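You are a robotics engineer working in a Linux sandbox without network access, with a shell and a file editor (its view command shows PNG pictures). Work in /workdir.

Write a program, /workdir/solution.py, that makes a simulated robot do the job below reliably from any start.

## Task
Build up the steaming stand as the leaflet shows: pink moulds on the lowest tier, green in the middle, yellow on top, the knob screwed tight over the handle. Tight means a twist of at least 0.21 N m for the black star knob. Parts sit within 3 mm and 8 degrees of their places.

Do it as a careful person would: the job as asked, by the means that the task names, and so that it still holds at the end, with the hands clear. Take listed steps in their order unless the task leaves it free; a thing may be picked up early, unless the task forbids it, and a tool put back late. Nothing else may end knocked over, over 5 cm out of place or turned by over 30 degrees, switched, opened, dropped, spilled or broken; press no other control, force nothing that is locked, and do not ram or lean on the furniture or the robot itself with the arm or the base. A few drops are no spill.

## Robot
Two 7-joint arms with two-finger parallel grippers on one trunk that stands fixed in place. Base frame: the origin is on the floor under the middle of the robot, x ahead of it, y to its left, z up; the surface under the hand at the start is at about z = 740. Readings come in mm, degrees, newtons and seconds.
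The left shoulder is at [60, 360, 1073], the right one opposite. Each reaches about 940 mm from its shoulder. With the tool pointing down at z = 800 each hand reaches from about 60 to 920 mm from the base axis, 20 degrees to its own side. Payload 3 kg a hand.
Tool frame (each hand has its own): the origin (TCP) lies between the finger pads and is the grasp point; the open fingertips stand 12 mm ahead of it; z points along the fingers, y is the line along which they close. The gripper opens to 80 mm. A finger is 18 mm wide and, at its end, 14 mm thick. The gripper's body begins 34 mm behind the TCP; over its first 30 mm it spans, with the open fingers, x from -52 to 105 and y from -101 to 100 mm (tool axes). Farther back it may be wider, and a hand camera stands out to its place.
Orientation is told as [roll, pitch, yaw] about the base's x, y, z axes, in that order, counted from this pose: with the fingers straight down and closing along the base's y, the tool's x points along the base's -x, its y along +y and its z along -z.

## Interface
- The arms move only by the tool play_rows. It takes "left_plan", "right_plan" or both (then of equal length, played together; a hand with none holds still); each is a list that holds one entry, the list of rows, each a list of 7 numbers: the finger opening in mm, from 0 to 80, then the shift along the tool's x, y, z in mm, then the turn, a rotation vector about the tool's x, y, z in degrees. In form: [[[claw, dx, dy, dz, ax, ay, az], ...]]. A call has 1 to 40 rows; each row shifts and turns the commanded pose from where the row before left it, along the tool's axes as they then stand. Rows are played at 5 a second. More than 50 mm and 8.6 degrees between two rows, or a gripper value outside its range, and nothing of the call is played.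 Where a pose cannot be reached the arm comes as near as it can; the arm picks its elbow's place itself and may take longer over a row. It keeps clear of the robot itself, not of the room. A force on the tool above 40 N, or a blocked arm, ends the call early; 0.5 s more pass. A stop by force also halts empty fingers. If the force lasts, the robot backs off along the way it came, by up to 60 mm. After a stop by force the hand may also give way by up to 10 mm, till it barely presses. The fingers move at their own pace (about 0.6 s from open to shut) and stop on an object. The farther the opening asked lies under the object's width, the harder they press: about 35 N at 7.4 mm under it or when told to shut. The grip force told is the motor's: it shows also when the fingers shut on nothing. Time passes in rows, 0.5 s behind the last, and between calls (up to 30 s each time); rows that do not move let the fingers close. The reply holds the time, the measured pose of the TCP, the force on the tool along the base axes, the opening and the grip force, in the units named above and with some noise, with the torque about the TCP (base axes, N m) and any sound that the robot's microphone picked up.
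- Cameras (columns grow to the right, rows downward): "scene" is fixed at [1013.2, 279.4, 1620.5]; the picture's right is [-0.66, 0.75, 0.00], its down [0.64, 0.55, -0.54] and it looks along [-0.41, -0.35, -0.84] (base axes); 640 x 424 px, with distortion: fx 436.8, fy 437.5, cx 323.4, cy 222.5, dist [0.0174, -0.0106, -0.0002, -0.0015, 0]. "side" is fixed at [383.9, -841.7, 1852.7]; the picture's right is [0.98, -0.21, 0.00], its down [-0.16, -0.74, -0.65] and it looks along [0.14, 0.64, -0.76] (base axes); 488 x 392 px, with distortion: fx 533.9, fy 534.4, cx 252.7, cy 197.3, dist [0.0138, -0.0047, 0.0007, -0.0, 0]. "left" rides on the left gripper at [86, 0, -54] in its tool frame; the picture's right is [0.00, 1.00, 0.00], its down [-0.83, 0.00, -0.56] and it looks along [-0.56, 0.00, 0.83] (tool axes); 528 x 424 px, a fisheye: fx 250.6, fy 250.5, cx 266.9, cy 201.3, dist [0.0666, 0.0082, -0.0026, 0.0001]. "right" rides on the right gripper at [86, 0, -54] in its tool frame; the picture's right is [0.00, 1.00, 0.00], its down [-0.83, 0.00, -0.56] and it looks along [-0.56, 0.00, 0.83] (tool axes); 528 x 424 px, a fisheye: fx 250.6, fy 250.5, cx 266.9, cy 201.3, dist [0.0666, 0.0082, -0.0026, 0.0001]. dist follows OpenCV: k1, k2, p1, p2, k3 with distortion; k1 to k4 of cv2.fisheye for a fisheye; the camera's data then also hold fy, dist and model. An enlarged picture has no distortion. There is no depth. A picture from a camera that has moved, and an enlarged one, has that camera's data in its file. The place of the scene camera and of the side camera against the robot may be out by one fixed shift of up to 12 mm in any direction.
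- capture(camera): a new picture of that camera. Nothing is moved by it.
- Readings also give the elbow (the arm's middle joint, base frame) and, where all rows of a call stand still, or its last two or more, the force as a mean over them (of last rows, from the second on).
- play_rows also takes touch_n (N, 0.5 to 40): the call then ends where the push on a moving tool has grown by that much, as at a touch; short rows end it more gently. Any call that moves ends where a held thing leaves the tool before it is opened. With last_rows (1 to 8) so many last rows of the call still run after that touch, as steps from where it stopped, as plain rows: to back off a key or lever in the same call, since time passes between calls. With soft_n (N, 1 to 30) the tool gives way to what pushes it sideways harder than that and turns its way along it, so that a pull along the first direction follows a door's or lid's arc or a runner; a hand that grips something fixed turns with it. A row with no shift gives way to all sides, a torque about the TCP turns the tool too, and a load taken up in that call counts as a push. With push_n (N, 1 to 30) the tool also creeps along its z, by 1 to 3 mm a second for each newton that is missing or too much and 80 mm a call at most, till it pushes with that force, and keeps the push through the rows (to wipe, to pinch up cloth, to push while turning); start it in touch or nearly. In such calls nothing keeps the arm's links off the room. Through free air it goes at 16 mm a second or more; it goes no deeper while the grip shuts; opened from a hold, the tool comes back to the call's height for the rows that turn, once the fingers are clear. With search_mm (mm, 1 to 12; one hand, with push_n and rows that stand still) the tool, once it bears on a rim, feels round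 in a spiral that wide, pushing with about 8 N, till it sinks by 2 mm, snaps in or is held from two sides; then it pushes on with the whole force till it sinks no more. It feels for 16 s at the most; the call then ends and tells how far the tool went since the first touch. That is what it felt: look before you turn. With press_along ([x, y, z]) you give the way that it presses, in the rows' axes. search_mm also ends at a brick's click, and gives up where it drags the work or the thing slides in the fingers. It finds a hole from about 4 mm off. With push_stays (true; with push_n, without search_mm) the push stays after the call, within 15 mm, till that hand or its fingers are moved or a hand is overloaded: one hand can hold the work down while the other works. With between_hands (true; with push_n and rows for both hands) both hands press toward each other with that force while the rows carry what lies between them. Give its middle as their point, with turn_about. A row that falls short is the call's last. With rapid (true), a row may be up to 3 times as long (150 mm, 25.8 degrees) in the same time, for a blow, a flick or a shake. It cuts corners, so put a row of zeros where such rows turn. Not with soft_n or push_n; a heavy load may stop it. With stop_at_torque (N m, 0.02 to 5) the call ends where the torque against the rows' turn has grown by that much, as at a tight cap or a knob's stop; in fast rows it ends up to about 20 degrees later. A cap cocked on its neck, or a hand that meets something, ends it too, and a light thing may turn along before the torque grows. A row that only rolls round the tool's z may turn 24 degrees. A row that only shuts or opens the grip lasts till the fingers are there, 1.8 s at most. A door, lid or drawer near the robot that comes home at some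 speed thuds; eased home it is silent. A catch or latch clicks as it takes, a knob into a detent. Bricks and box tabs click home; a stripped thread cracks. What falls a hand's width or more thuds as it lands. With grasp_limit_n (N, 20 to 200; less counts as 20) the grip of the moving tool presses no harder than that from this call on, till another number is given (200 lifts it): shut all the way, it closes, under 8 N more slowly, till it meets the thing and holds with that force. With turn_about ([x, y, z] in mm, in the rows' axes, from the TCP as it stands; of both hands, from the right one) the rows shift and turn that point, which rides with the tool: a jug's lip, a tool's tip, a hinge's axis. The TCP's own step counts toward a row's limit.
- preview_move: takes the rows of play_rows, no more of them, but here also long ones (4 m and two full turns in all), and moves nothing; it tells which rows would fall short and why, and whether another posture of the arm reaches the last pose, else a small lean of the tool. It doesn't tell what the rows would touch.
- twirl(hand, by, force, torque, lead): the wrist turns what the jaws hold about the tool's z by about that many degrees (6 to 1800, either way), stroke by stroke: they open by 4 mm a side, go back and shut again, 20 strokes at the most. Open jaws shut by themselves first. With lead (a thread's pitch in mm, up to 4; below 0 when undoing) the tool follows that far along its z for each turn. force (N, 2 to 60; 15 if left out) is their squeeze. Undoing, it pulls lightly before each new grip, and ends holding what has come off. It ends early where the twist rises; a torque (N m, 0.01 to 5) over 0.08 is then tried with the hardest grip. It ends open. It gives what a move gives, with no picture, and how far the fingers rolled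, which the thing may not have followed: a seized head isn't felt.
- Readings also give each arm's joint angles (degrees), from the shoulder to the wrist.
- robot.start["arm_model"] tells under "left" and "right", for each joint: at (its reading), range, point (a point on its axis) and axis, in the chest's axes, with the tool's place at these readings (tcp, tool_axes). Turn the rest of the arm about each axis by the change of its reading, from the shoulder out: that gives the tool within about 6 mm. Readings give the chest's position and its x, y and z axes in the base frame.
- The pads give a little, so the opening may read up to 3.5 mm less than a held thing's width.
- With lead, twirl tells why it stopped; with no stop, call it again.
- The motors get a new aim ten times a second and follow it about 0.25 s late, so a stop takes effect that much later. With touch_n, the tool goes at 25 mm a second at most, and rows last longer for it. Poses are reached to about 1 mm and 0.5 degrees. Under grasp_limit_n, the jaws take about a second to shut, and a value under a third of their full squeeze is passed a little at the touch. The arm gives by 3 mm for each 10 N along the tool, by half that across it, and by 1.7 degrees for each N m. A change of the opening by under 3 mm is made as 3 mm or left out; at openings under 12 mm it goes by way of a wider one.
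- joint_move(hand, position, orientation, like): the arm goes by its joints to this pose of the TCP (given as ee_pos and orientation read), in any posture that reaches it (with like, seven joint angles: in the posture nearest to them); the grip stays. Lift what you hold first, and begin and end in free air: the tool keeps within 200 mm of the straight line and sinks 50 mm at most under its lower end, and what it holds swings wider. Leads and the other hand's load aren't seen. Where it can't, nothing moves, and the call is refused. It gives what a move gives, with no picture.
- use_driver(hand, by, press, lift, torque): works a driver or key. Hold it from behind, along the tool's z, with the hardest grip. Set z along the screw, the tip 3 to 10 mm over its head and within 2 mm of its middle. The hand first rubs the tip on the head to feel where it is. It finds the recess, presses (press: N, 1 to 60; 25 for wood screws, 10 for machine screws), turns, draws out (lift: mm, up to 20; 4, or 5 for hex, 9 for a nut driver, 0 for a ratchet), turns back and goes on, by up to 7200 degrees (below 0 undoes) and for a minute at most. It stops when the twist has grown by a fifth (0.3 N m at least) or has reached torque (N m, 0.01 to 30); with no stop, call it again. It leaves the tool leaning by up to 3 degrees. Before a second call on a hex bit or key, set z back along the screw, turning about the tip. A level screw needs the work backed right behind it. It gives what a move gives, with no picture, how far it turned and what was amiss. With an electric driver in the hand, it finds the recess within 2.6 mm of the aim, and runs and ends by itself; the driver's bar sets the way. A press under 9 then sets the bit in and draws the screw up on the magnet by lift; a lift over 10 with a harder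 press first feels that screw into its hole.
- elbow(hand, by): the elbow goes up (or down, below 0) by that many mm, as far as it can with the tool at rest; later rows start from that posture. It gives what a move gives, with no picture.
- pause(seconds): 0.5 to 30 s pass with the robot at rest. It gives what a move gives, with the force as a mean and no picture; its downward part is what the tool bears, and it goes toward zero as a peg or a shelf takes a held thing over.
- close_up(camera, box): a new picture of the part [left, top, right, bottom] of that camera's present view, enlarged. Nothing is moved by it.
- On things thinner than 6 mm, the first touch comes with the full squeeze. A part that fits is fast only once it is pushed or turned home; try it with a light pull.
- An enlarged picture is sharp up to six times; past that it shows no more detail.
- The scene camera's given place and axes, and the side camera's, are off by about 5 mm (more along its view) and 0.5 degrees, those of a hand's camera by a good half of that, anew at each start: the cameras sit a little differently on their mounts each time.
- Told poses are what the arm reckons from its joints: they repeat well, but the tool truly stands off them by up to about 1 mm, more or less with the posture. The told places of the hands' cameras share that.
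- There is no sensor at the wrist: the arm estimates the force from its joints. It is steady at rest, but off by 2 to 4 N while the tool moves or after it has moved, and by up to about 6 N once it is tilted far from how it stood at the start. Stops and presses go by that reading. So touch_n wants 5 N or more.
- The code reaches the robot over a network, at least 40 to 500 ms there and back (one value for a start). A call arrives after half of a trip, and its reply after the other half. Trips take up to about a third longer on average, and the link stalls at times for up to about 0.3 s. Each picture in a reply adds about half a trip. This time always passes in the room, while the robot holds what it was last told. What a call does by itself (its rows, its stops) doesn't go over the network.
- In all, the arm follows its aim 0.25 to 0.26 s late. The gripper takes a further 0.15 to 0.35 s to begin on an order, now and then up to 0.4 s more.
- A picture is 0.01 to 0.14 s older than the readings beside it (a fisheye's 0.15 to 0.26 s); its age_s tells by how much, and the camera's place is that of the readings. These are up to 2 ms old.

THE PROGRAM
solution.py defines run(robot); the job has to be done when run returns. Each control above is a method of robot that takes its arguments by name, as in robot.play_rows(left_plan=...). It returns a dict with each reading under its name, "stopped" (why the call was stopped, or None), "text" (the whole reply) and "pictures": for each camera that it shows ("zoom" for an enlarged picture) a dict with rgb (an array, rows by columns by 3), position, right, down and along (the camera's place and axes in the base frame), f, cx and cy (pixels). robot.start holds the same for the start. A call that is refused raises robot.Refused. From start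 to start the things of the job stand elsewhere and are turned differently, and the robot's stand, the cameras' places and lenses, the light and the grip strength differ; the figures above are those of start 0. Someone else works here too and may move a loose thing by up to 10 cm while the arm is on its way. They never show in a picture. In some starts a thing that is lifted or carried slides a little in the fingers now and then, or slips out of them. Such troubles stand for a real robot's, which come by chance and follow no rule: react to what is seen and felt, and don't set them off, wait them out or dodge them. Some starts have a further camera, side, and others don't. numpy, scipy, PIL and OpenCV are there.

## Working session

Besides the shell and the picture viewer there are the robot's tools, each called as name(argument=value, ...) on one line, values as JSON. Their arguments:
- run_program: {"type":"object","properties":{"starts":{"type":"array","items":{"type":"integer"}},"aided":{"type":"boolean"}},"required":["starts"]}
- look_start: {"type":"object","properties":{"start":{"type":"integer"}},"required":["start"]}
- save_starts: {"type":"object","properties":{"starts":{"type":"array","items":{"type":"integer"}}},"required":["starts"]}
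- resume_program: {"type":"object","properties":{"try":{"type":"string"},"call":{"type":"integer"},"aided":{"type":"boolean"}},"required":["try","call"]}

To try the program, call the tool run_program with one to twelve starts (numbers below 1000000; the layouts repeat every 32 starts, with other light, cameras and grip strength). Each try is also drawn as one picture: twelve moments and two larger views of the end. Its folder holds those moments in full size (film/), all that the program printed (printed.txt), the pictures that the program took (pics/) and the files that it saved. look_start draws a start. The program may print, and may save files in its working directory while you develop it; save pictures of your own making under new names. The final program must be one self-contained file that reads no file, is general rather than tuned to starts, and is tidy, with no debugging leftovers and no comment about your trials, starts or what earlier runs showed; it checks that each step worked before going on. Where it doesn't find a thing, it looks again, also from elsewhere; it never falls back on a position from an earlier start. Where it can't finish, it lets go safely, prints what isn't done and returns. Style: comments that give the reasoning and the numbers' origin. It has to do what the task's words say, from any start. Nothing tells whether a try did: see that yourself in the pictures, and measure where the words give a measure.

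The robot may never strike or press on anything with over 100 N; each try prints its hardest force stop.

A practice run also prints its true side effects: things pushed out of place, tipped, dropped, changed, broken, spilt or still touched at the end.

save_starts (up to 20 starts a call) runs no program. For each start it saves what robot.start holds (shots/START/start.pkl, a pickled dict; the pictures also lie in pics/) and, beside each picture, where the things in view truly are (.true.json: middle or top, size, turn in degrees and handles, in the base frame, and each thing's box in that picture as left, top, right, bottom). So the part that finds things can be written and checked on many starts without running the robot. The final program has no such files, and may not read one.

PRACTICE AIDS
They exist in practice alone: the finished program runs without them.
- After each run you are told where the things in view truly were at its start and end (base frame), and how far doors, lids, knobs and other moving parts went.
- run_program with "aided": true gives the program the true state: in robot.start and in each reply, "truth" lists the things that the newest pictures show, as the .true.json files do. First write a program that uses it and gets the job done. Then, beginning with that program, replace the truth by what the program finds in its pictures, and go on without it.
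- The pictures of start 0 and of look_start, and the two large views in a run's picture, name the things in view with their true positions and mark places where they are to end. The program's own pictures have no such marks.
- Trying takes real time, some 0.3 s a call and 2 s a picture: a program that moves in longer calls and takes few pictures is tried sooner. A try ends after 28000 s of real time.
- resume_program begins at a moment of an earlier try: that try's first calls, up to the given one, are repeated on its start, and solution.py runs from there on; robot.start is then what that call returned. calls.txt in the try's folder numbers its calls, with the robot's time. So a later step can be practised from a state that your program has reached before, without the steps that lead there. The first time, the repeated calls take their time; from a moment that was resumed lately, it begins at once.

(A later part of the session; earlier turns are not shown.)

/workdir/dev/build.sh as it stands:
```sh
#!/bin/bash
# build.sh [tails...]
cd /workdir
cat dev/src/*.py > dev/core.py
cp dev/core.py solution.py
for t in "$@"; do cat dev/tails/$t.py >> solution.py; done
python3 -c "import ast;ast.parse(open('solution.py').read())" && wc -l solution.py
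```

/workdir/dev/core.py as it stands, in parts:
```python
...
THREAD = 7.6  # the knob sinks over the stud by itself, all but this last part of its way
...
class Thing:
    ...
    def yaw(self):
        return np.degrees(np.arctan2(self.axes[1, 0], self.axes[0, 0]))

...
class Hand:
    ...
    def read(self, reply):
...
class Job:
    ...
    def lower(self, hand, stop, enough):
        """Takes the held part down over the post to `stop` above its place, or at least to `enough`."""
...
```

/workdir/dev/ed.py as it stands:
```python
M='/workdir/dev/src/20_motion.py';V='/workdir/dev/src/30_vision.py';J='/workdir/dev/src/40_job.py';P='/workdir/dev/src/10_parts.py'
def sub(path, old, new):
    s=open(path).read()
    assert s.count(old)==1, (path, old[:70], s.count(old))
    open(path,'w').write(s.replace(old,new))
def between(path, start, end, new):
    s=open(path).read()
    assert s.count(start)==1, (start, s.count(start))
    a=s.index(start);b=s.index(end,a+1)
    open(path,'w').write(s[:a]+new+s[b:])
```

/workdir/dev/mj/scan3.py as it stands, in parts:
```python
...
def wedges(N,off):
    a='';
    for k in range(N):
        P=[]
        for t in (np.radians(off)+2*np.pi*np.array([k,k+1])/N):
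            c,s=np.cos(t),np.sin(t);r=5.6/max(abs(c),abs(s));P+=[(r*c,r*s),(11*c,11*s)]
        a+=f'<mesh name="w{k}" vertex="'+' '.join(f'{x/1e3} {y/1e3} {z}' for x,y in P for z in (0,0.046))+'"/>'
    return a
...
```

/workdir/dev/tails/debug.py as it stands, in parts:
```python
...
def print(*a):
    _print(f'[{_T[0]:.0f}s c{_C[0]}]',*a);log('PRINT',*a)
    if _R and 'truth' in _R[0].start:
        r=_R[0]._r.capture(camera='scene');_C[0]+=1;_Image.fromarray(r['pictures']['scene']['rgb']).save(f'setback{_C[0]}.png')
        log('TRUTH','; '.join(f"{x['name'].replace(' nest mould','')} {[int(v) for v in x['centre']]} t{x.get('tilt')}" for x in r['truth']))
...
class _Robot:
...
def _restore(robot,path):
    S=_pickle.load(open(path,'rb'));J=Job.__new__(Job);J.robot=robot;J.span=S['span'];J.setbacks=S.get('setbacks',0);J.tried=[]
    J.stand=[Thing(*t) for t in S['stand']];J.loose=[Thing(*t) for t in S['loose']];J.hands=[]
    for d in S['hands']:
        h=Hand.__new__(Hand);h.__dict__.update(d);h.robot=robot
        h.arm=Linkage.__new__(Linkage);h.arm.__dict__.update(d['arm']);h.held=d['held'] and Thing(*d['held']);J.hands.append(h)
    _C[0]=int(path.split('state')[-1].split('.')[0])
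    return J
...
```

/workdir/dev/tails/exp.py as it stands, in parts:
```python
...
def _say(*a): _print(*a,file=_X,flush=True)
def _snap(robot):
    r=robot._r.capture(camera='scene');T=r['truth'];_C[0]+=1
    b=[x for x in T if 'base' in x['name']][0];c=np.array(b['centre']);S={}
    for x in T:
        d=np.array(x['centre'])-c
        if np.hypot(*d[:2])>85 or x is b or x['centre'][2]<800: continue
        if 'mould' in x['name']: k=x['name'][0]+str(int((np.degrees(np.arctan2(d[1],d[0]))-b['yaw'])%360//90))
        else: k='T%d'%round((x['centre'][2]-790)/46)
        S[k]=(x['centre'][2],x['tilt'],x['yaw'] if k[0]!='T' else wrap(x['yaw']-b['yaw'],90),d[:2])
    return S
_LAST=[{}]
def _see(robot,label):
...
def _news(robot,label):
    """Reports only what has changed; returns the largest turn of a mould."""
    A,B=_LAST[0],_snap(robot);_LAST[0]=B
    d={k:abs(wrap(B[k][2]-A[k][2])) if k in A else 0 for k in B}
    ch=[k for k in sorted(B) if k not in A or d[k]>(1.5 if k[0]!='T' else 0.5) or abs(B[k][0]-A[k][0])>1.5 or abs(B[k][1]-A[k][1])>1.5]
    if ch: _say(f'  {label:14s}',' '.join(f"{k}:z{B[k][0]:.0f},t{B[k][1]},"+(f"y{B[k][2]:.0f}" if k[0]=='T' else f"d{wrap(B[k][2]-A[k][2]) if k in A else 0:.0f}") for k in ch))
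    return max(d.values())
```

```bash
cd /workdir; cat $(ls -d runs/* | tail -1)/exp.txt | cut -c1-250
```

```text
  1 rows19   z968.2 yaw242 w29 T1:z837,t0,y-1 T2:z883,t0,y-1 T3:z913,t0,y0 g0:z821,t0,d0 g1:z821,t0,d0 g2:z821,t0,d0 g3:z821,t0,d0 y0:z867,t0,d0 y1:z867,t0,d0 y2:z867,t0,d0 y3:z867,t0,d0
  4 rows15 15  z945.5 yaw-17 w29 T3:z913,t0,y-1 g2:z821,t0,d-2 g3:z821,t0,d-2 y0:z867,t0,d-2 y1:z867,t0,d-2 y2:z867,t0,d-2
  5 rows6 1  z945.5 yaw-17 w29 T3:z913,t0,y0
  12 rows14 15  z943.8 yaw-21 w29 g1:z821,t0,d-2
  20 rows14 15  z944.4 yaw-21 w29 g1:z822,t0,d-2
  21 rows6 1  z944.2 yaw-21 w29 g0:z821,t0,d3 g1:z821,t0,d3 g2:z821,t0,d2 g3:z821,t0,d3 y0:z867,t0,d2 y1:z867,t0,d2 y2:z867,t0,d3 y3:z867,t0,d3
  28 rows14 15 stop z944.0 yaw166 w29 T1:z837,t0,y-2 T2:z883,t0,y0 g0:z826,t16,d-22 g1:z827,t32,d17 g2:z827,t22,d-6 g3:z821,t0,d-24 y0:z876,t0,d-8 y1:z873,t22,d-3 y2:z872,t17,d-18 y3:z867,t0,d41
  29 rows7 15  z944.0 yaw160 w29 T3:z913,t0,y-1
  54 rows15 15 stop z943.6 yaw97 w29 T1:z837,t0,y-4 T2:z883,t0,y6 T3:z913,t0,y3 g0:z821,t0,d-7 g1:z827,t32,d-9 g2:z827,t21,d-9 g3:z821,t0,d-25 y0:z876,t0,d-4 y1:z872,t16,d4 y2:z872,t21,d19 y3:z867,t0,d-37
  80 rows14 15  z942.3 yaw-22 w29 T2:z883,t0,y5 g0:z827,t17,d-22 g1:z827,t22,d7 g2:z821,t0,d5 g3:z826,t16,d54 y0:z876,t0,d3 y1:z867,t0,d-2
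  89 rows6 1  z941.7 yaw-23 w29 T3:z913,t0,y2
  96 rows14 15  z940.5 yaw-23 w29 T1:z837,t0,y-5
  97 rows6 1  z940.5 yaw-23 w29 T1:z837,t0,y-4
  104 rows13 15  z940.6 yaw-23 w29 T1:z837,t0,y-5
  138 rows14 15 stop z938.8 yaw81 w29 T1:z837,t0,y-4 T3:z913,t0,y3 g0:z826,t17,d4 g1:z827,t22,d3 g2:z821,t0,d3 g3:z826,t16,d3 y0:z876,t0,d4 y1:z867,t0,d4 y2:z872,t22,d3 y3:z867,t0,d4
  140 rows1 15  z939.0 yaw74 w29 T1:z837,t0,y-5 T3:z913,t0,y2
  141 rows1 15  z939.0 yaw72 w29 T1:z837,t0,y-4 T3:z913,t0,y3
  142 rows1 15  z938.8 yaw70 w29 T1:z837,t0,y-5 T3:z913,t0,y2
  144 rows1 15  z938.6 yaw66 w29 T1:z837,t0,y-4
  145 rows1 15  z938.6 yaw64 w29 T1:z837,t0,y-5 T2:z883,t0,y4 g0:z826,t16,d-2 g1:z827,t22,d-2 g3:z826,t16,d-2 y2:z872,t22,d-2
  146 rows1 15  z938.5 yaw62 w29 T1:z837,t0,y-4 T2:z883,t0,y5 T3:z913,t0,y3 g2:z821,t0,d-2
  148 rows6 1  z938.5 yaw59 w29 T3:z913,t0,y2
```

```bash
cd /workdir/dev/mj; cat > scan4.py <<'E'
import mujoco,numpy as np,sys
from scipy.spatial.transform import Rotation as R
from scan3w import wedges
rng=np.random.default_rng(0)
ch=' '.join(f'{a*x/1e3} {b*y/1e3} {z}' for x,y in ((5,4.4),(4.4,5)) for a in (1,-1) for b in (1,-1) for z in (-.0835,.0835))
for flags in ('','nativeccd="disable"','nativeccd="disable" multiccd="disable"'):
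  for hub in ('box','w4','w16'):
   for post in ('box','mesh'):
    if hub=='box':
        a='';g=''.join(f'<geom type="box" size="0.002 0.0096 0.023" pos="{0.0076*np.cos(k*np.pi/2)} {0.0076*np.sin(k*np.pi/2)} .023" euler="0 0 {90*k}"/>' for k in range(4))
    else:
        N=int(hub[1:]);a=wedges(N,45 if N==4 else 0);g=''.join(f'<geom type="mesh" mesh="w{k}"/>' for k in range(N))
    pg='type="box" size="0.005 0.005 0.0835"' if post=='box' else 'type="mesh" mesh="p"'
    m=mujoco.MjModel.from_xml_string(f'<mujoco><option><flag {flags}/></option><asset>{a}<mesh name="p" vertex="{ch}"/></asset><worldbody><geom {pg} pos="0 0 0.0215"/><body><freejoint/>{g}</body></worldbody></mujoco>')
    d=mujoco.MjData(m);n=60000 if hub!='w16' else 20000
    ang=rng.uniform(0,2*np.pi,n);t=10**rng.uniform(-3.5,.2,n);yaw=10**rng.uniform(-2.5,.7,n)
    r=R.from_rotvec(np.c_[t*np.cos(ang),t*np.sin(ang),0*t],degrees=True)*R.from_euler('z',yaw[:,None],degrees=True);Q=r.as_quat()[:,[3,0,1,2]];M=r.as_matrix()
    C=np.array([[x,y,z] for x in (-.005,.005) for y in (-.005,.005) for z in (0,.046)])
    q=np.einsum('nji,kj->nki',M,C);pen=10**rng.uniform(-6.5,-3.8,(n,2))
    X=q[...,0].max(1)-.0056-pen[:,0];lo=q[...,1].max(1)-.0056-pen[:,1];hi=q[...,1].min(1)+.0056
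    Y=np.where(rng.random(n)<.5,lo,lo+(hi-lo)*rng.random(n));Z=np.where(rng.random(n)<.5,0,.046);B=[]
    for i in range(n):
        d.qpos[:3]=X[i],Y[i],Z[i];d.qpos[3:]=Q[i]
        mujoco.mj_kinematics(m,d);mujoco.mj_collision(m,d)
        if d.ncon and -d.contact.dist.min()>0.0015: B.append((t[i],yaw[i],-d.contact.dist.min()*1e3,Z[i]))
    B=np.array(B).reshape(-1,4)
    print(flags[:50].ljust(40),hub,post,len(B),'/',n,np.round(np.percentile(B,(10,50,90),axis=0).T,3).tolist() if len(B) else '',flush=True)
E
sed -n '1,10p' scan3.py > scan3w.py; timeout 550 python3 scan4.py
```

```text
                                         box box 0 / 60000 
                                         box mesh 0 / 60000 
                                         w4 box 0 / 60000 
                                         w4 mesh 0 / 60000 
                                         w16 box 0 / 20000 
                                         w16 mesh 0 / 20000 
nativeccd="disable"                      box box 0 / 60000 
nativeccd="disable"                      box mesh 0 / 60000 
nativeccd="disable"                      w4 box 0 / 60000 
nativeccd="disable"                      w4 mesh 0 / 60000 
nativeccd="disable"                      w16 box 0 / 20000 
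nativeccd="disable"                      w16 mesh 0 / 20000 
nativeccd="disable" multiccd="disable"   box box 0 / 60000 
nativeccd="disable" multiccd="disable"   box mesh 0 / 60000 
nativeccd="disable" multiccd="disable"   w4 box 0 / 60000 
nativeccd="disable" multiccd="disable"   w4 mesh 0 / 60000 
nativeccd="disable" multiccd="disable"   w16 box 0 / 20000 
nativeccd="disable" multiccd="disable"   w16 mesh 0 / 20000 
```

```bash
cd /workdir/dev; python3 - <<'E'
from ed import *
sub('tails/exp.py',"    return S\n","    _B[0]=(b['centre'][:2],b['yaw'],b['tilt'])\n    return S\n_B=[0]\n")
E
cat > tails/t7.py <<'E'

def run(robot):
    robot=_Robot(robot);J=_restore(robot,'/workdir/runs/040_start8/state309.pkl')
    h=[h for h in J.hands if h.held][0]
    J.lower(h,0,THREAD+4);h.held=None
    _news(robot,'start')
    for by,force in [(360,3)]*4+[(-360,3)]*3+[(360,2)]*3+[(-360,6)]*3+[(360,6)]*3:
        t=_T[0];r=robot.twirl(hand=h.side,by=by,force=force,lead=1.25*np.sign(by));h.read(r)
        _say(by,force,f't{_T[0]-t:.0f}',h.pose,h.width,h.force,_B[0],r['stopped'],' '.join(l for l in r['text'].split('\n') if not l.startswith(('left_','right_','chest','clock','left j')))[:200])
        _news(robot,'')
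E
./build.sh debug exp t7
```

```text
1690 solution.py
```

resume_program(try="040_start8", call=309, aided=true)

```text
start 8: the program ran to its end; ended at 1264 s after 40 calls; force stops 0; side effects: none; picture: runs/042_start8/film.png
truly, at the start (base frame, mm): steaming stand base middle [723.0, -23.0, 837.0], turned -88.0 degrees; pink nest mould middle [449.0, 7.0, 753.0], turned 127.0 degrees; pink nest mould middle [727.0, -288.0, 753.0], turned -44.0 degrees; pink nest mould middle [556.0, 199.0, 753.0], turned 147.0 degrees; pink nest mould middle [606.0, -146.0, 753.0], turned 94.0 degrees; steaming tier middle [901.0, 100.0, 763.0], turned -90.0 degrees; green nest mould middle [464.0, 108.0, 753.0], turned -119.0 degrees; green nest mould middle [499.0, -161.0, 753.0], turned 111.0 degrees; green nest mould middle [700.0, -170.0, 753.0], turned 57.0 degrees; green nest mould middle [781.0, 115.0, 753.0], turned 111.0 degrees; steaming tier middle [897.0, -118.0, 763.0], turned -92.0 degrees; yellow nest mould middle [693.0, 202.0, 753.0], turned -28.0 degrees; yellow nest mould middle [868.0, -280.0, 753.0], turned 99.0 degrees; yellow nest mould middle [552.0, -286.0, 753.0], turned -104.0 degrees; yellow nest mould middle [606.0, 103.0, 753.0], turned 110.0 degrees; wooden lifting handle middle [579.0, -40.0, 747.0], turned -104.0 degrees
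truly, at the end (base frame, mm): steaming stand base middle [721.0, -17.0, 837.0], turned -90.0 degrees; pink nest mould middle [682.0, 23.0, 775.0], turned -56.0 degrees; pink nest mould middle [682.0, -57.0, 775.0], turned 95.0 degrees; pink nest mould middle [762.0, -58.0, 775.0], turned -114.0 degrees; pink nest mould middle [762.0, 22.0, 775.0], turned -8.0 degrees; steaming tier middle [721.0, -17.0, 837.0], turned 89.0 degrees; green nest mould middle [761.0, -59.0, 821.0], turned 159.0 degrees; green nest mould middle [762.0, 21.0, 821.0], turned 159.0 degrees; green nest mould middle [680.0, -56.0, 821.0], turned 14.0 degrees; green nest mould middle [682.0, 24.0, 821.0], turned 128.0 degrees; steaming tier middle [721.0, -17.0, 883.0], turned 179.0 degrees; yellow nest mould middle [681.0, -56.0, 867.0], turned 120.0 degrees; yellow nest mould middle [682.0, 25.0, 867.0], turned 97.0 degrees; yellow nest mould middle [761.0, -57.0, 867.0], turned 59.0 degrees; yellow nest mould middle [763.0, 22.0, 867.0], turned 118.0 degrees; wooden lifting handle middle [721.0, -17.0, 913.0], turned 90.0 degrees
```

```bash
cd /workdir; cat $(ls -d runs/* | tail -1)/exp.txt | cut -c1-330
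```

```text
  start          T1:z837,t0,y-1 T2:z883,t0,y-1 T3:z913,t0,y0 g0:z821,t0,d0 g1:z821,t0,d0 g2:z821,t0,d0 g3:z821,t0,d0 y0:z867,t0,d0 y1:z867,t0,d0 y2:z867,t0,d0 y3:z867,t0,d0
360 3 t20 [722.7  -22.1  947.66  61.79   0.7 ] 45.2 [ 0.8  0.2 -0.2] ([724.0, -23.0], -88.0, 0) None fingers rolled: 360.0 strokes: 3
360 3 t30 [722.7  -21.9  946.16  61.38   1.1 ] 45.2 [2.5 1.  1.1] ([724.0, -23.0], -88.0, 0) None fingers rolled: 360.0 strokes: 4
360 3 t31 [723.   -20.5  944.96  61.66   1.2 ] 45.2 [0.8 0.5 0.2] ([724.0, -22.0], -88.0, 0) None fingers rolled: 360.0 strokes: 4
360 3 t32 [723.3  -20.3  944.86  61.16   1.4 ] 45.2 [1.3 1.1 0.5] ([724.0, -21.0], -88.0, 0) None fingers rolled: 360.0 strokes: 4
                 T3:z913,t0,y-1
-360 3 t27 [723.5  -20.6  946.66 241.78  -1.3 ] 44.9 [ 0.1  0.3 -0.5] ([725.0, -20.0], -88.0, 0) None fingers rolled: -360.0 strokes: 3
                 T3:z913,t0,y0
-360 3 t35 [723.7  -20.5  948.56 242.1   -0.9 ] 44.9 [ 0.9  0.7 -1. ] ([725.0, -20.0], -88.0, 0) None fingers rolled: -360.0 strokes: 3
-360 3 t36 [724.1  -20.3  950.16 242.12  -1.1 ] 44.9 [0.8 0.7 1. ] ([725.0, -20.0], -88.0, 0) None fingers rolled: -360.0 strokes: 3
360 2 t22 [723.7  -20.2  948.76  61.82   1.2 ] 44.9 [0.3 0.3 0.7] ([725.0, -20.0], -88.0, 0) None fingers rolled: 360.0 strokes: 3
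360 2 t31 [723.2  -19.6  947.16  61.64   1.5 ] 44.9 [0.8 0.3 1.8] ([725.0, -20.0], -88.0, 0) None fingers rolled: 360.0 strokes: 4
                 T3:z913,t0,y-1
360 2 t30 [723.5  -19.   946.16  61.75   1.3 ] 44.9 [ 1.1  0.1 -0.4] ([724.0, -20.0], -88.0, 0) None fingers rolled: 360.0 strokes: 4
                 T3:z913,t0,y0
-360 6 t27 [723.4  -19.9  947.46 241.64  -1.  ] 44.9 [ 0.3  1.1 -0.2] ([724.0, -20.0], -89.0, 0) None fingers rolled: -360.0 strokes: 3
-360 6 t36 [723.3  -19.3  948.26 241.93  -0.6 ] 44.9 [1.8 0.8 0.4] ([724.0, -20.0], -89.0, 0) None fingers rolled: -360.0 strokes: 3
-360 6 t46 [722.8  -18.8  949.76 242.12  -0.5 ] 44.9 [0.1 0.1 1. ] ([724.0, -19.0], -89.0, 0) None fingers rolled: -360.0 strokes: 5
360 6 t21 [722.3  -18.3  948.06  62.01   0.3 ] 44.9 [ 1.8 -1.5  1.8] ([724.0, -18.0], -88.0, 0) None fingers rolled: 360.0 strokes: 3
360 6 t30 [721.3  -17.4  946.76  61.23   0.5 ] 44.9 [ 0.2  0.7 -0.2] ([724.0, -18.0], -88.0, 0) None fingers rolled: 360.0 strokes: 4
360 6 t32 [720.6  -17.4  945.06  61.22   0.3 ] 45.2 [ 2.3 -0.4  0.5] ([722.0, -18.0], -89.0, 0) None fingers rolled: 360.0 strokes: 4
                 y0:z867,t0,d-2 y1:z867,t0,d-2
```

```bash
cd /workdir; ls; ls dev dev/src; wc -l dev/src/*.py; cat dev/src/10_parts.py
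```

```text
dev
pics
runs
shots
solution.py
start0
view
dev:
ba.py
ba2.pkl
ba2.py
bak
build.sh
core.py
det.pkl
dims.py
dry.sh
ed.py
ev.sh
fake.py
hand.py
kin.py
knobs.pkl
knobs.py
lib0.py
meas.py
meas2.py
mj
mont.py
mounts.pkl
replay.py
sheet.py
src
t_arm.py
t_askew.py
t_cal.py
t_col.py
t_cov.py
t_det.py
t_mould.py
t_plan.py
t_seated.py
t_stand.py
tails
util.py

dev/src:
10_parts.py
20_motion.py
30_vision.py
40_job.py
   92 dev/src/10_parts.py
  343 dev/src/20_motion.py
  427 dev/src/30_vision.py
  667 dev/src/40_job.py
 1529 total
"""Builds up the steaming stand in the leaflet's order.

Four pink moulds, a tier, four green moulds, a tier, four yellow moulds, the handle, the knob.
Every part is found in the hand cameras' pictures, looked at again just before it is gripped,
measured in the fingers just before it is set down, and checked once it is let go.
Units are mm, degrees and newtons; places are in the robot's base frame.
"""
from dataclasses import dataclass, field, replace

import cv2
import numpy as np
from scipy.optimize import least_squares, linear_sum_assignment
from scipy.spatial.transform import Rotation

# ---------------------------------------------------------------------------------------------
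# The parts. Sizes are measured from enlarged pictures; heights count from a part's underside.
# ---------------------------------------------------------------------------------------------
TABLE = 740.0
WORKSPACE = ((240, -620), (970, 620))  # the corners of the part of the table that the hands can work on
COLOURS = ("pink", "green", "yellow")  # lowest tier first

MOULD_R, MOULD_H, MOULD_FOOT = 27.0, 26.0, 9.0  # the foot hangs through the ring
RING_IN, RING_OUT, RING_H = 22.9, 31.0, 3.0
RINGS = 40.0 * np.array([[1, 1], [-1, 1], [-1, -1], [1, -1]])  # on the square post's diagonals
SEATS = np.c_[RINGS, np.full(4, RING_H - MOULD_FOOT)]  # of the moulds on a tier
HUB_R, HUB_H, HOLE = 11.0, 46.0, 11.2
FOOT_R, FOOT_H, LOWEST_TIER = 70.0, 12.0, 28.0  # the lowest tier is fixed to the stand
POST, POST_TOP, STUD_R, STUD_TOP, PITCH = 10.0, 179.0, 4.0, 195.0, 1.25
HANDLE_L, HANDLE_W, HANDLE_H, HANDLE_R = 110.0, 17.7, 13.4, 12.8
KNOB_R, KNOB_H, KNOB_LOBES, KNOB_COLLAR = 16.0, 19.9, 8, 6.7
THREAD = 7.6  # the knob sinks over the stud by itself, all but this last part of its way


def turn(x=0.0, y=0.0, z=0.0):
    """The rotation matrix of a rotation vector in degrees."""
    return Rotation.from_rotvec([x, y, z], degrees=True).as_matrix()


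def wrap(angle, period=360.0):
    return (angle + period / 2) % period - period / 2


def circle(radius, z, count, centre=(0.0, 0.0)):
    angle = np.arange(count) * 2 * np.pi / count
    return np.stack([centre[0] + radius * np.cos(angle), centre[1] + radius * np.sin(angle),
                     np.full(count, float(z))], -1)


@dataclass(eq=False)
class Thing:
    """A part: its kind, the middle of its underside and its axes (columns)."""
    kind: str
    at: np.ndarray
    axes: np.ndarray = field(default_factory=lambda: np.eye(3))
    colour: str = ""

    @property
    def name(self):
        return f"{self.colour} {self.kind}".strip()

    @property
    def yaw(self):
        return np.degrees(np.arctan2(self.axes[1, 0], self.axes[0, 0]))

    @property
    def lean(self):
        return np.degrees(np.arccos(np.clip(self.axes[2, 2], -1, 1)))

    def points(self, local):
        return self.at + np.asarray(local, float) @ self.axes.T

    def moved(self, at=None, axes=None):
        return replace(self, at=self.at if at is None else np.array(at, float),
                       axes=self.axes if axes is None else axes)

    def cylinders(self):
        """The part as upright cylinders, rows of x, y, radius, bottom, top."""
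        local = np.array(SOLIDS[self.kind])
        low = self.points(np.c_[local[:, :2], local[:, 3]])
        high = self.points(np.c_[local[:, :2], local[:, 4]])
        rise = local[:, 2] * np.sin(np.radians(self.lean))
        return np.c_[(low + high)[:, :2] / 2, local[:, 2],
                     np.minimum(low, high)[:, 2] - rise, np.maximum(low, high)[:, 2] + rise]


SOLIDS = {
    "mould": [(0, 0, MOULD_R, MOULD_FOOT, MOULD_H), (0, 0, RING_IN - 1, 0, MOULD_FOOT)],
    "tier": [(0, 0, HUB_R, 0, HUB_H)] + [(x, y, RING_OUT, 0, RING_H) for x, y in RINGS],
    "post": [(0, 0, FOOT_R, 0, FOOT_H), (0, 0, POST / 2 ** 0.5, 0, POST_TOP), (0, 0, STUD_R, 0, STUD_TOP)],
    "handle": [(x, 0, HANDLE_R, 0, HANDLE_H) for x in (-46, -30, -15, 0, 15, 30, 46)],
    "knob": [(0, 0, KNOB_R, 0, KNOB_H)],
}
```

```bash
cd /workdir; cat dev/src/20_motion.py
```

```text
# ---------------------------------------------------------------------------------------------
# The hand and the arm. A pose is [x, y, z, yaw, tilt]: yaw is the bearing of the tool's x (the
# camera's side), counted on through full turns; tilt leans the fingertips toward that bearing,
# so that the camera rises. The fingers always close along a level line.
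# ---------------------------------------------------------------------------------------------
def tool_axes(pose):
    yaw, tilt = np.radians(pose[..., 3]), np.radians(pose[..., 4])
    c, s, ct, st = np.cos(yaw), np.sin(yaw), np.cos(tilt), np.sin(tilt)
    return np.stack([np.stack([c * ct, s * ct, st], -1), np.stack([s, -c, 0 * c], -1),
                     np.stack([c * st, s * st, -ct], -1)], -1)


def raised(pose, height):
    return pose + np.array([0, 0, height, 0, 0])


def still(count):
    return np.zeros((count, 6))


def rolls(angle, step=22.5):
    """The rows that roll the tool about its z, clockwise as seen from behind it."""
    count = int(abs(angle) / step) + 1
    return np.tile([0, 0, 0, 0, 0, angle / count], (count, 1))


def hand_boxes(opening):
    """The hand as boxes in tool axes, each [lowest corner, highest corner]."""
    half = opening / 2
    boxes = [[(-20, -101, -50), (20, 101, -34)],    # face of the palm
             [(-26, -101, -112), (26, 101, -50)],   # rest of the palm
             [(-52, -20, -84), (-26, 20, -46)],     # box on its back
             [(76, -15, -88), (110, 15, -48)],      # camera
             [(26, -10, -98), (80, 10, -70)],       # its bracket
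             [(-28, -92, -160), (28, 92, -112)]]    # the last link's grip
    # A finger is 14 mm thick at the pad and flares to 25 mm at the palm.
    for width, thick, back, front in ((9, 14, -6, 12), (10, 20, -18, -6), (12, 26, -34, -18)):
        boxes.append([(-width, half, back), (width, half + thick, front)])
        boxes.append([(-width, -half - thick, back), (width, -half, front)])
    return np.array(boxes, float)


def hand_skin(opening):
    """Points on the hand's boxes, so close together that the post cannot pass between them."""
    skin = []
    for low, high in hand_boxes(opening):
        spacing = np.where(high - low > 100, 13.0, 17.0)
        ticks = [np.linspace(a, b, int(np.ceil((b - a) / s)) + 1) for a, b, s in zip(low, high, spacing)]
        grid = np.stack(np.meshgrid(*ticks), -1).reshape(-1, 3)
        skin.append(grid[((grid == low) | (grid == high)).any(1)])
    return np.vstack(skin)


class Linkage:
    """The arm's kinematics, for many postures at once."""

    def __init__(self, model, chest):
        self.home = np.array(model["at"])
        self.range = np.array(model["range"])
        self.pivots = np.array(model["point"]) + chest
        self.spins = np.array(model["axis"]) / np.linalg.norm(model["axis"], axis=1, keepdims=True)
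        self.tcp = np.array(model["tcp"]) + chest
        self.inward = -np.sign(self.pivots[0, 1] * self.spins[5, 1])
        self.axes = Rotation.from_matrix(np.array(model["tool_axes"]).T).as_matrix()

    def forward(self, joints):
        rotation, shift = np.tile(np.eye(3), (len(joints), 1, 1)), np.zeros((len(joints), 3))
        pivots, spins = [], []
        for pivot, spin, angle in zip(self.pivots, self.spins, np.radians(joints - self.home).T):
            pivots.append(rotation @ pivot + shift)
            spins.append(rotation @ spin)
            cross = np.cross(np.eye(3), spin)
            rotation = rotation @ (np.eye(3) + np.sin(angle)[:, None, None] * cross
                                   + (1 - np.cos(angle))[:, None, None] * (cross @ cross))
            shift = pivots[-1] - rotation @ pivot
        return rotation @ self.tcp + shift, rotation @ self.axes, np.stack(pivots, 1), np.stack(spins, 1)

    def step(self, joints, poses):
        """One step toward the poses with the least joint motion, which is how the arm itself moves."""
        tcp, axes, pivots, spins = self.forward(joints)
        jacobian = np.concatenate([np.cross(spins, tcp[:, None] - pivots) / 1000, spins], 2)
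        twist = np.cross(axes, tool_axes(poses), axis=1).sum(2) / 2
        error = np.c_[(poses[:, :3] - tcp) / 1000, twist]
        weights = np.linalg.solve(jacobian.transpose(0, 2, 1) @ jacobian + 1e-4 * np.eye(6), error[..., None])
        return joints + np.degrees(jacobian @ weights)[..., 0].clip(-40, 40)

    def follow(self, joints, paths):
        """The postures along each path of poses, and each path's least distance to a joint's limit."""
        joints = np.tile(joints, (len(paths), 1))
        postures, slack = [], np.full(len(paths), np.inf)
        for poses in paths.transpose(1, 0, 2):
            joints = self.step(self.step(joints, poses), poses)
            postures.append(joints)
            room = np.minimum(joints - self.range[:, 0], self.range[:, 1] - joints).min(1)
            # The elbow is straight at 27 degrees, where the arm stalls; at a wrist bend of 0 the
            # forearm would have to spin.
            slack = np.minimum.reduce([slack, room, joints[:, 3] - 35, joints[:, 5] + 3])
        missed = np.linalg.norm(self.forward(joints)[0] - paths[:, -1, :3], axis=1) > 3
        return np.stack(postures, 1), np.where(missed, -np.inf, slack)

    def balls(self, joints):
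        """The wrist and the forearm as balls: middles and radii, with 10 mm to spare."""
        tcp, axes, pivots, spins = self.forward(joints)
        elbow, wrist, across = pivots[:, 3], pivots[:, 5], spins[:, 5]
        balls = [(tcp - back * axes[:, :, 2], radius) for back, radius in ((140, 46), (175, 54), (215, 58))]
        # The forearm meets the wrist in a bow that reaches 125 mm toward the robot's middle.
        bow = ((0, 0, 60), (0, 40, 58), (0, 80, 58), (0.15, 85, 54), (0.3, 85, 54), (0.45, 55, 65),
               (0.6, 15, 75), (0.8, 0, 75), (1, 0, 80))
        balls += [(wrist + share * (elbow - wrist) + side * self.inward * across, radius)
                  for share, side, radius in bow]
        return np.stack([middle for middle, _ in balls], 1), np.array([radius for _, radius in balls], float)


def clearance(points, radii, cylinders):
    """For each set of balls, the least gap to the cylinders, taken as solid down to the table."""
    points, gap = points.astype(np.float32), np.full(len(points), np.inf)
    for x, y, radius, _, top in cylinders.astype(np.float32):
        out = np.sqrt((points[..., 0] - x) ** 2 + (points[..., 1] - y) ** 2) - radius
        up = points[..., 2] - top
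        distance = np.sqrt(out.clip(0) ** 2 + up.clip(0) ** 2) + np.maximum(out, up).clip(None, 0)
        gap = np.minimum(gap, (distance - radii).min(1))
    return gap


class Blocked(Exception):
    """A step did not go as planned; the parts have to be looked at anew."""


class Hand:
    """One arm: where it is, how it moves, and what its camera sees."""
    MARGIN = 3.0   # least gap between the hand and a part
    SLACK = 6.0    # least distance to a joint's limit, twice the error of the predicted posture

    def __init__(self, robot, side):
        self.robot, self.side = robot, side
        self.sign = 1.0 if side == "left" else -1.0
        self.arm = Linkage(robot.start["arm_model"][side], np.array(robot.start["chest position"]))
        self.claw = 80.0
        self.held = None          # the held part, in tool axes
        self.mount = np.zeros(6)  # how the camera truly sits, against its told place
        self.bias = 0.0           # by how much the arm tells its place too high
        self.read(robot.start)
        self.home = self.pose.copy()
        self.lens = robot.start["pictures"][side]
        self.eye = self.axes.T @ (self.lens["position"] - self.pose[:3])
        self.eye_axes = self.axes.T @ np.stack([self.lens[k] for k in ("right", "down", "along")], 1)
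        # Most of the first picture's upper half is bare table.
        self.brown = np.median(chroma(self.lens["rgb"])[30:260, 90:-90], axis=(0, 1))
        self.rest = np.array([380.0, 500.0 * self.sign, 1050.0, 180.0, 0.0])

    def read(self, reply):
        self.joints = np.array(reply[f"{self.side}_joint angles"])
        self.width = reply[f"{self.side}_gripper_width"]
        self.force = np.array(reply[f"{self.side}_force"])
        self.twist = reply[f"{self.side}_moment"][2]
        turned = Rotation.from_euler("xyz", reply[f"{self.side}_orientation"], degrees=True)
        self.axes = turned.as_matrix() @ np.diag([-1.0, 1.0, -1.0])
        # The last joint tells in which full turn the yaw lies.
        about = 180 + self.arm.spins[6, 2] * (self.joints[6] - self.arm.home[6])
        yaw = np.degrees(np.arctan2(self.axes[0, 1], -self.axes[1, 1]))
        tilt = np.degrees(np.arctan2(self.axes[2, 0], -self.axes[2, 2]))
        self.pose = np.r_[reply[f"{self.side}_ee_pos"], about + wrap(yaw - about), tilt]
        self.pose[2] -= self.bias

    def play(self, rows, **options):
        """Plays the rows; returns why they were stopped, or None."""
        for first in range(0, len(rows), 40):
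            plan = [[self.claw, *map(float, row)] for row in rows[first:first + 40]]
            reply = self.robot.play_rows(**{f"{self.side}_plan": [plan]}, **options)
            self.read(reply)
            # No part is thinner than 17 mm.
            if self.held and ("left the tool" in (reply["stopped"] or "") or self.width < 10):
                name, self.held = self.held.name, None
                raise Blocked(f"the {name} slipped out of the fingers")
            if reply["stopped"]:
                return reply["stopped"]
        return None

    def move(self, *goals, step=45.0, **options):
        """Goes straight from pose to pose. A still row at each keeps the corners sharp; more let the arm settle."""
        poses = [self.pose]
        for goal in goals:
            change = goal - poses[-1]
            count = max(np.linalg.norm(change[:3]) / step, np.hypot(*change[3:]) / 8, 0.1)
            poses += [*np.linspace(poses[-1], goal, int(np.ceil(count)) + 1)[1:], goal]
        poses = np.array(poses)
        axes = tool_axes(poses)
        axes[0] = self.axes
        back = axes[:-1].transpose(0, 2, 1)
        shifts = (back @ np.diff(poses[:, :3], axis=0)[..., None])[..., 0]
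        turns = Rotation.from_matrix(back @ axes[1:]).as_rotvec(degrees=True)
        return self.play(np.vstack([np.c_[shifts, turns], still(3)]), **options)

    def rub(self, radius):
        """Slides the held part once round a small circle on what it rests on; 1.2 mm of give press with 4 N."""
        middle = raised(self.pose, -1.2)
        ring = middle + np.pad(circle(radius, 0, 12), ((0, 0), (0, 2)))
        self.move(*ring, ring[0], middle)

    def ease(self):
        """Ends a push, which would otherwise plunge the hand as soon as the fingers open."""
        self.play(still(6), push_n=1, press_along=self.down)

    @property
    def down(self):
        return [float(-x) for x in self.axes[2]]

    def mean_twist(self, **options):
        """The torque against 16 degrees of clockwise roll. One reading is off by 0.1 N m, anew after each move."""
        readings = []
        for _ in range(8):
            self.play(rolls(2), **options)
            readings.append(self.twist)
        return np.mean(readings)

    def roll_room(self):
        """How far the last joint can turn the upright tool: clockwise and counter-clockwise, from above."""
        room = np.abs(self.arm.range[6] - self.joints[6])
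        return room if self.arm.spins[6, 2] > 0 else room[::-1]

    def grip(self, opening):
        self.claw = float(opening)
        self.play(still(1))
        self.play(still(1))

    def carried(self, pose=None):
        """The held part in the base frame, now or with the hand at that pose."""
        at, axes = (self.pose[:3], self.axes) if pose is None else (pose[:3], tool_axes(pose))
        return self.held.moved(at + axes @ self.held.at, axes @ self.held.axes)

    def hold(self, thing):
        self.held = thing.moved(self.axes.T @ (thing.at - self.pose[:3]), self.axes.T @ thing.axes)

    def poses_for(self, held, place, period):
        """The poses that bring a part, held so, upright to that place, in any of its turns by period."""
        tilt = np.degrees(np.arctan2(held.axes[0, 2], -held.axes[2, 2]))
        twist = held.moved(axes=tool_axes(np.array([0, 0, 0, 0, tilt])) @ held.axes).yaw
        yaws = place.yaw - twist + period * np.arange(-720 // period, 900 // period)
        yaws = yaws[np.abs(yaws - (180 - 75 * self.sign)) <= 200]  # the last joint's range, and the arm's swing
        poses = np.c_[np.zeros((len(yaws), 3)), yaws, np.full(len(yaws), tilt)]
        poses[:, :3] = place.at - tool_axes(poses) @ held.at
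        return poses

    def nearest(self, poses):
        return poses[np.abs(poses[:, 3] - self.pose[3]).argmin()]

    def gaps(self, poses, postures, skin, obstacles):
        """The least gap of hand and arm to the obstacles, for each pose."""
        points = poses[:, None, :3] + skin @ tool_axes(poses).transpose(0, 2, 1)
        balls, radii = self.arm.balls(postures)
        low, high = points.min((0, 1)), points.max((0, 1))
        beside = np.maximum(low[:2] - obstacles[:, :2], obstacles[:, :2] - high[:2]).clip(0)
        near = (np.hypot(*beside.T) < obstacles[:, 2] + 20) & (obstacles[:, 4] > low[2] - 20)
        return np.minimum.reduce([clearance(points, 0.0, obstacles[near]), clearance(balls, radii, obstacles),
                                  (balls[..., 2] - radii).min(1) - TABLE,
                                  points[:, skin[:, 2] < -20, 2].min(1) - TABLE])

    def yaws(self, step=15.0):
        """The yaws that the last joint's range allows, give or take the arm's own bearing."""
        return 180 - self.sign * np.arange(-120, 271, step)

    def rate(self, poses, opening, obstacles):
        """A mark for each pose, higher with more room around the hand and in the joints; -inf if unfit."""
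        paths = np.linspace(self.home, poses, 13, axis=1)[:, 1:]
        postures, slack = self.arm.follow(self.arm.home, paths)
        marks, fit = np.full(len(poses), -np.inf), slack > self.SLACK + 2
        if fit.any():
            # The fingertips are meant to come close to what the part stands on.
            tips = (poses[:, 2] - 12 * np.cos(np.radians(poses[:, 4])) - 9 * np.sin(np.radians(poses[:, 4]))).min()
            gap = self.gaps(poses[fit], postures[fit, -1], hand_skin(opening), obstacles[obstacles[:, 4] > tips + 2])
            marks[fit] = np.where(gap > self.MARGIN, gap.clip(None, 12) + 0.4 * slack[fit].clip(None, 25), -np.inf)
        return marks

    def route(self, goal, then, obstacles):
        """A free way to the goal, as up, across and down, from which the arm can go on to `then`; or None."""
        skin = hand_skin(max(self.width, self.claw))
        if self.held:
            outline = [circle(r, z, 12, (x, y)) for x, y, r, z, _ in SOLIDS[self.held.kind]]
            skin = np.vstack([skin, self.held.points(np.vstack(outline))])
        lowest = min(self.pose[2], goal[2])
        heights = np.unique(np.r_[lowest, max(self.pose[2], goal[2]), np.arange(810, 1081, 30)].clip(lowest))
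        # A long turn may need the arm to draw in on the way, and an empty hand to stand up.
        height, inward = (a.ravel() for a in np.meshgrid(heights, (0.0, 0.15, 0.3, 0.45)))
        ways = np.tile([self.pose, (self.pose + goal) / 2, goal], (len(height), 1, 1))
        ways[:, 1, :2] += inward[:, None] * (self.arm.pivots[0, :2] - ways[:, 1, :2])
        ways[:, 1, 4] *= 1 if self.held else 1 - 2 * inward
        ways[..., 2] = np.maximum(ways[..., 2], height[:, None])
        change = np.abs(np.diff(ways, axis=1))
        count = int(max(np.linalg.norm(change[..., :2], axis=2).max() / 20, change[..., 3:].max() / 8)) + 2
        across = np.concatenate([np.linspace(ways[:, k], ways[:, k + 1], count, axis=1) for k in (0, 1)], 1)
        paths = np.concatenate([np.linspace(self.pose, ways[:, 0], 6, axis=1), across,
                                np.linspace(ways[:, 2], goal, 6, axis=1),
                                np.tile(np.linspace(goal, then, 4), (len(ways), 1, 1))], 1)
        postures, slack = self.arm.follow(self.joints, paths)
        least = min(self.SLACK, self.arm.follow(self.joints, self.pose[None, None])[1][0] - 2)
        # Low and straight is best, as long as the joints have room.
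        for k in np.argsort(0.02 * height + 12 * inward - slack.clip(None, 22)):
            if slack[k] > least:
                gaps = self.gaps(across[k], postures[k, 6:-10], skin, obstacles)
                # On the way 15 mm are kept; near its ends no more than the ends themselves leave.
                edge = np.minimum(np.arange(len(gaps)), np.arange(len(gaps))[::-1])
                if (gaps > np.where(edge < 2, self.MARGIN, 15.0)).all():
                    straight = abs(ways[k, 1] - ways[k, [0, 2]].mean(0)).max() < 1
                    return [*ways[k, ::2 if straight else 1], goal]
        return None

    def travel(self, way):
        stopped = self.move(*[pose for pose, last in zip(way, [self.pose] + way) if np.abs(pose - last).max() > 0.05])
        if stopped:
            raise Blocked(f"the {self.side} arm was stopped on its way: {stopped}")

    def go(self, poses, marks, obstacles, then=None):
        """Travels to the best of the marked poses that has a free way; False if none has."""
        for k in np.argsort(-marks)[:20]:
            way = np.isfinite(marks[k]) and self.route(poses[k], (poses if then is None else then)[k], obstacles)
            if way:
                self.travel(way)
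                return True
        return False

    def face(self, point, distance, obstacles, yaw, tilt):
        """Brings the camera to look at the point, from about that distance and with about that yaw and tilt."""
        poses = np.array([[0, 0, 0, y, t] for t in (0, 15, 25, 35, 45) for y in self.yaws(20)], float)
        # 25 degrees off the tool's z is the middle of the view that the fingers leave free.
        sight = np.array([-np.sin(np.radians(25)), 0, np.cos(np.radians(25))])
        poses[:, :3] = point - tool_axes(poses) @ (self.eye + distance * sight)
        marks = self.rate(poses, 80, obstacles) - 0.15 * abs(poses[:, 3] - yaw) - 0.4 * abs(poses[:, 4] - tilt)
        return self.go(poses, marks, obstacles)

    def look(self, points=None):
        """A picture of the hand's camera; with points, an enlarged one of the part that holds them."""
        if points is None:
            return View(self.robot.capture(camera=self.side)["pictures"][self.side], self)
        lens = View(self.lens, self)
        lens.told = self.pose[:3] + self.axes @ self.eye, self.axes @ self.eye_axes
        pixels = lens.project(points)
        middle, half = (pixels.min(0) + pixels.max(0)) / 2, max(np.ptp(pixels, axis=0).max() / 2 + 6, 44)
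        size = np.array(lens.rgb.shape[1::-1])
        low = (middle - half).clip(0, size - 40)
        box = [*map(int, low), *map(int, (middle + half).clip(low + 40, size))]
        return View(self.robot.close_up(camera=self.side, box=box)["pictures"]["zoom"], self)
```

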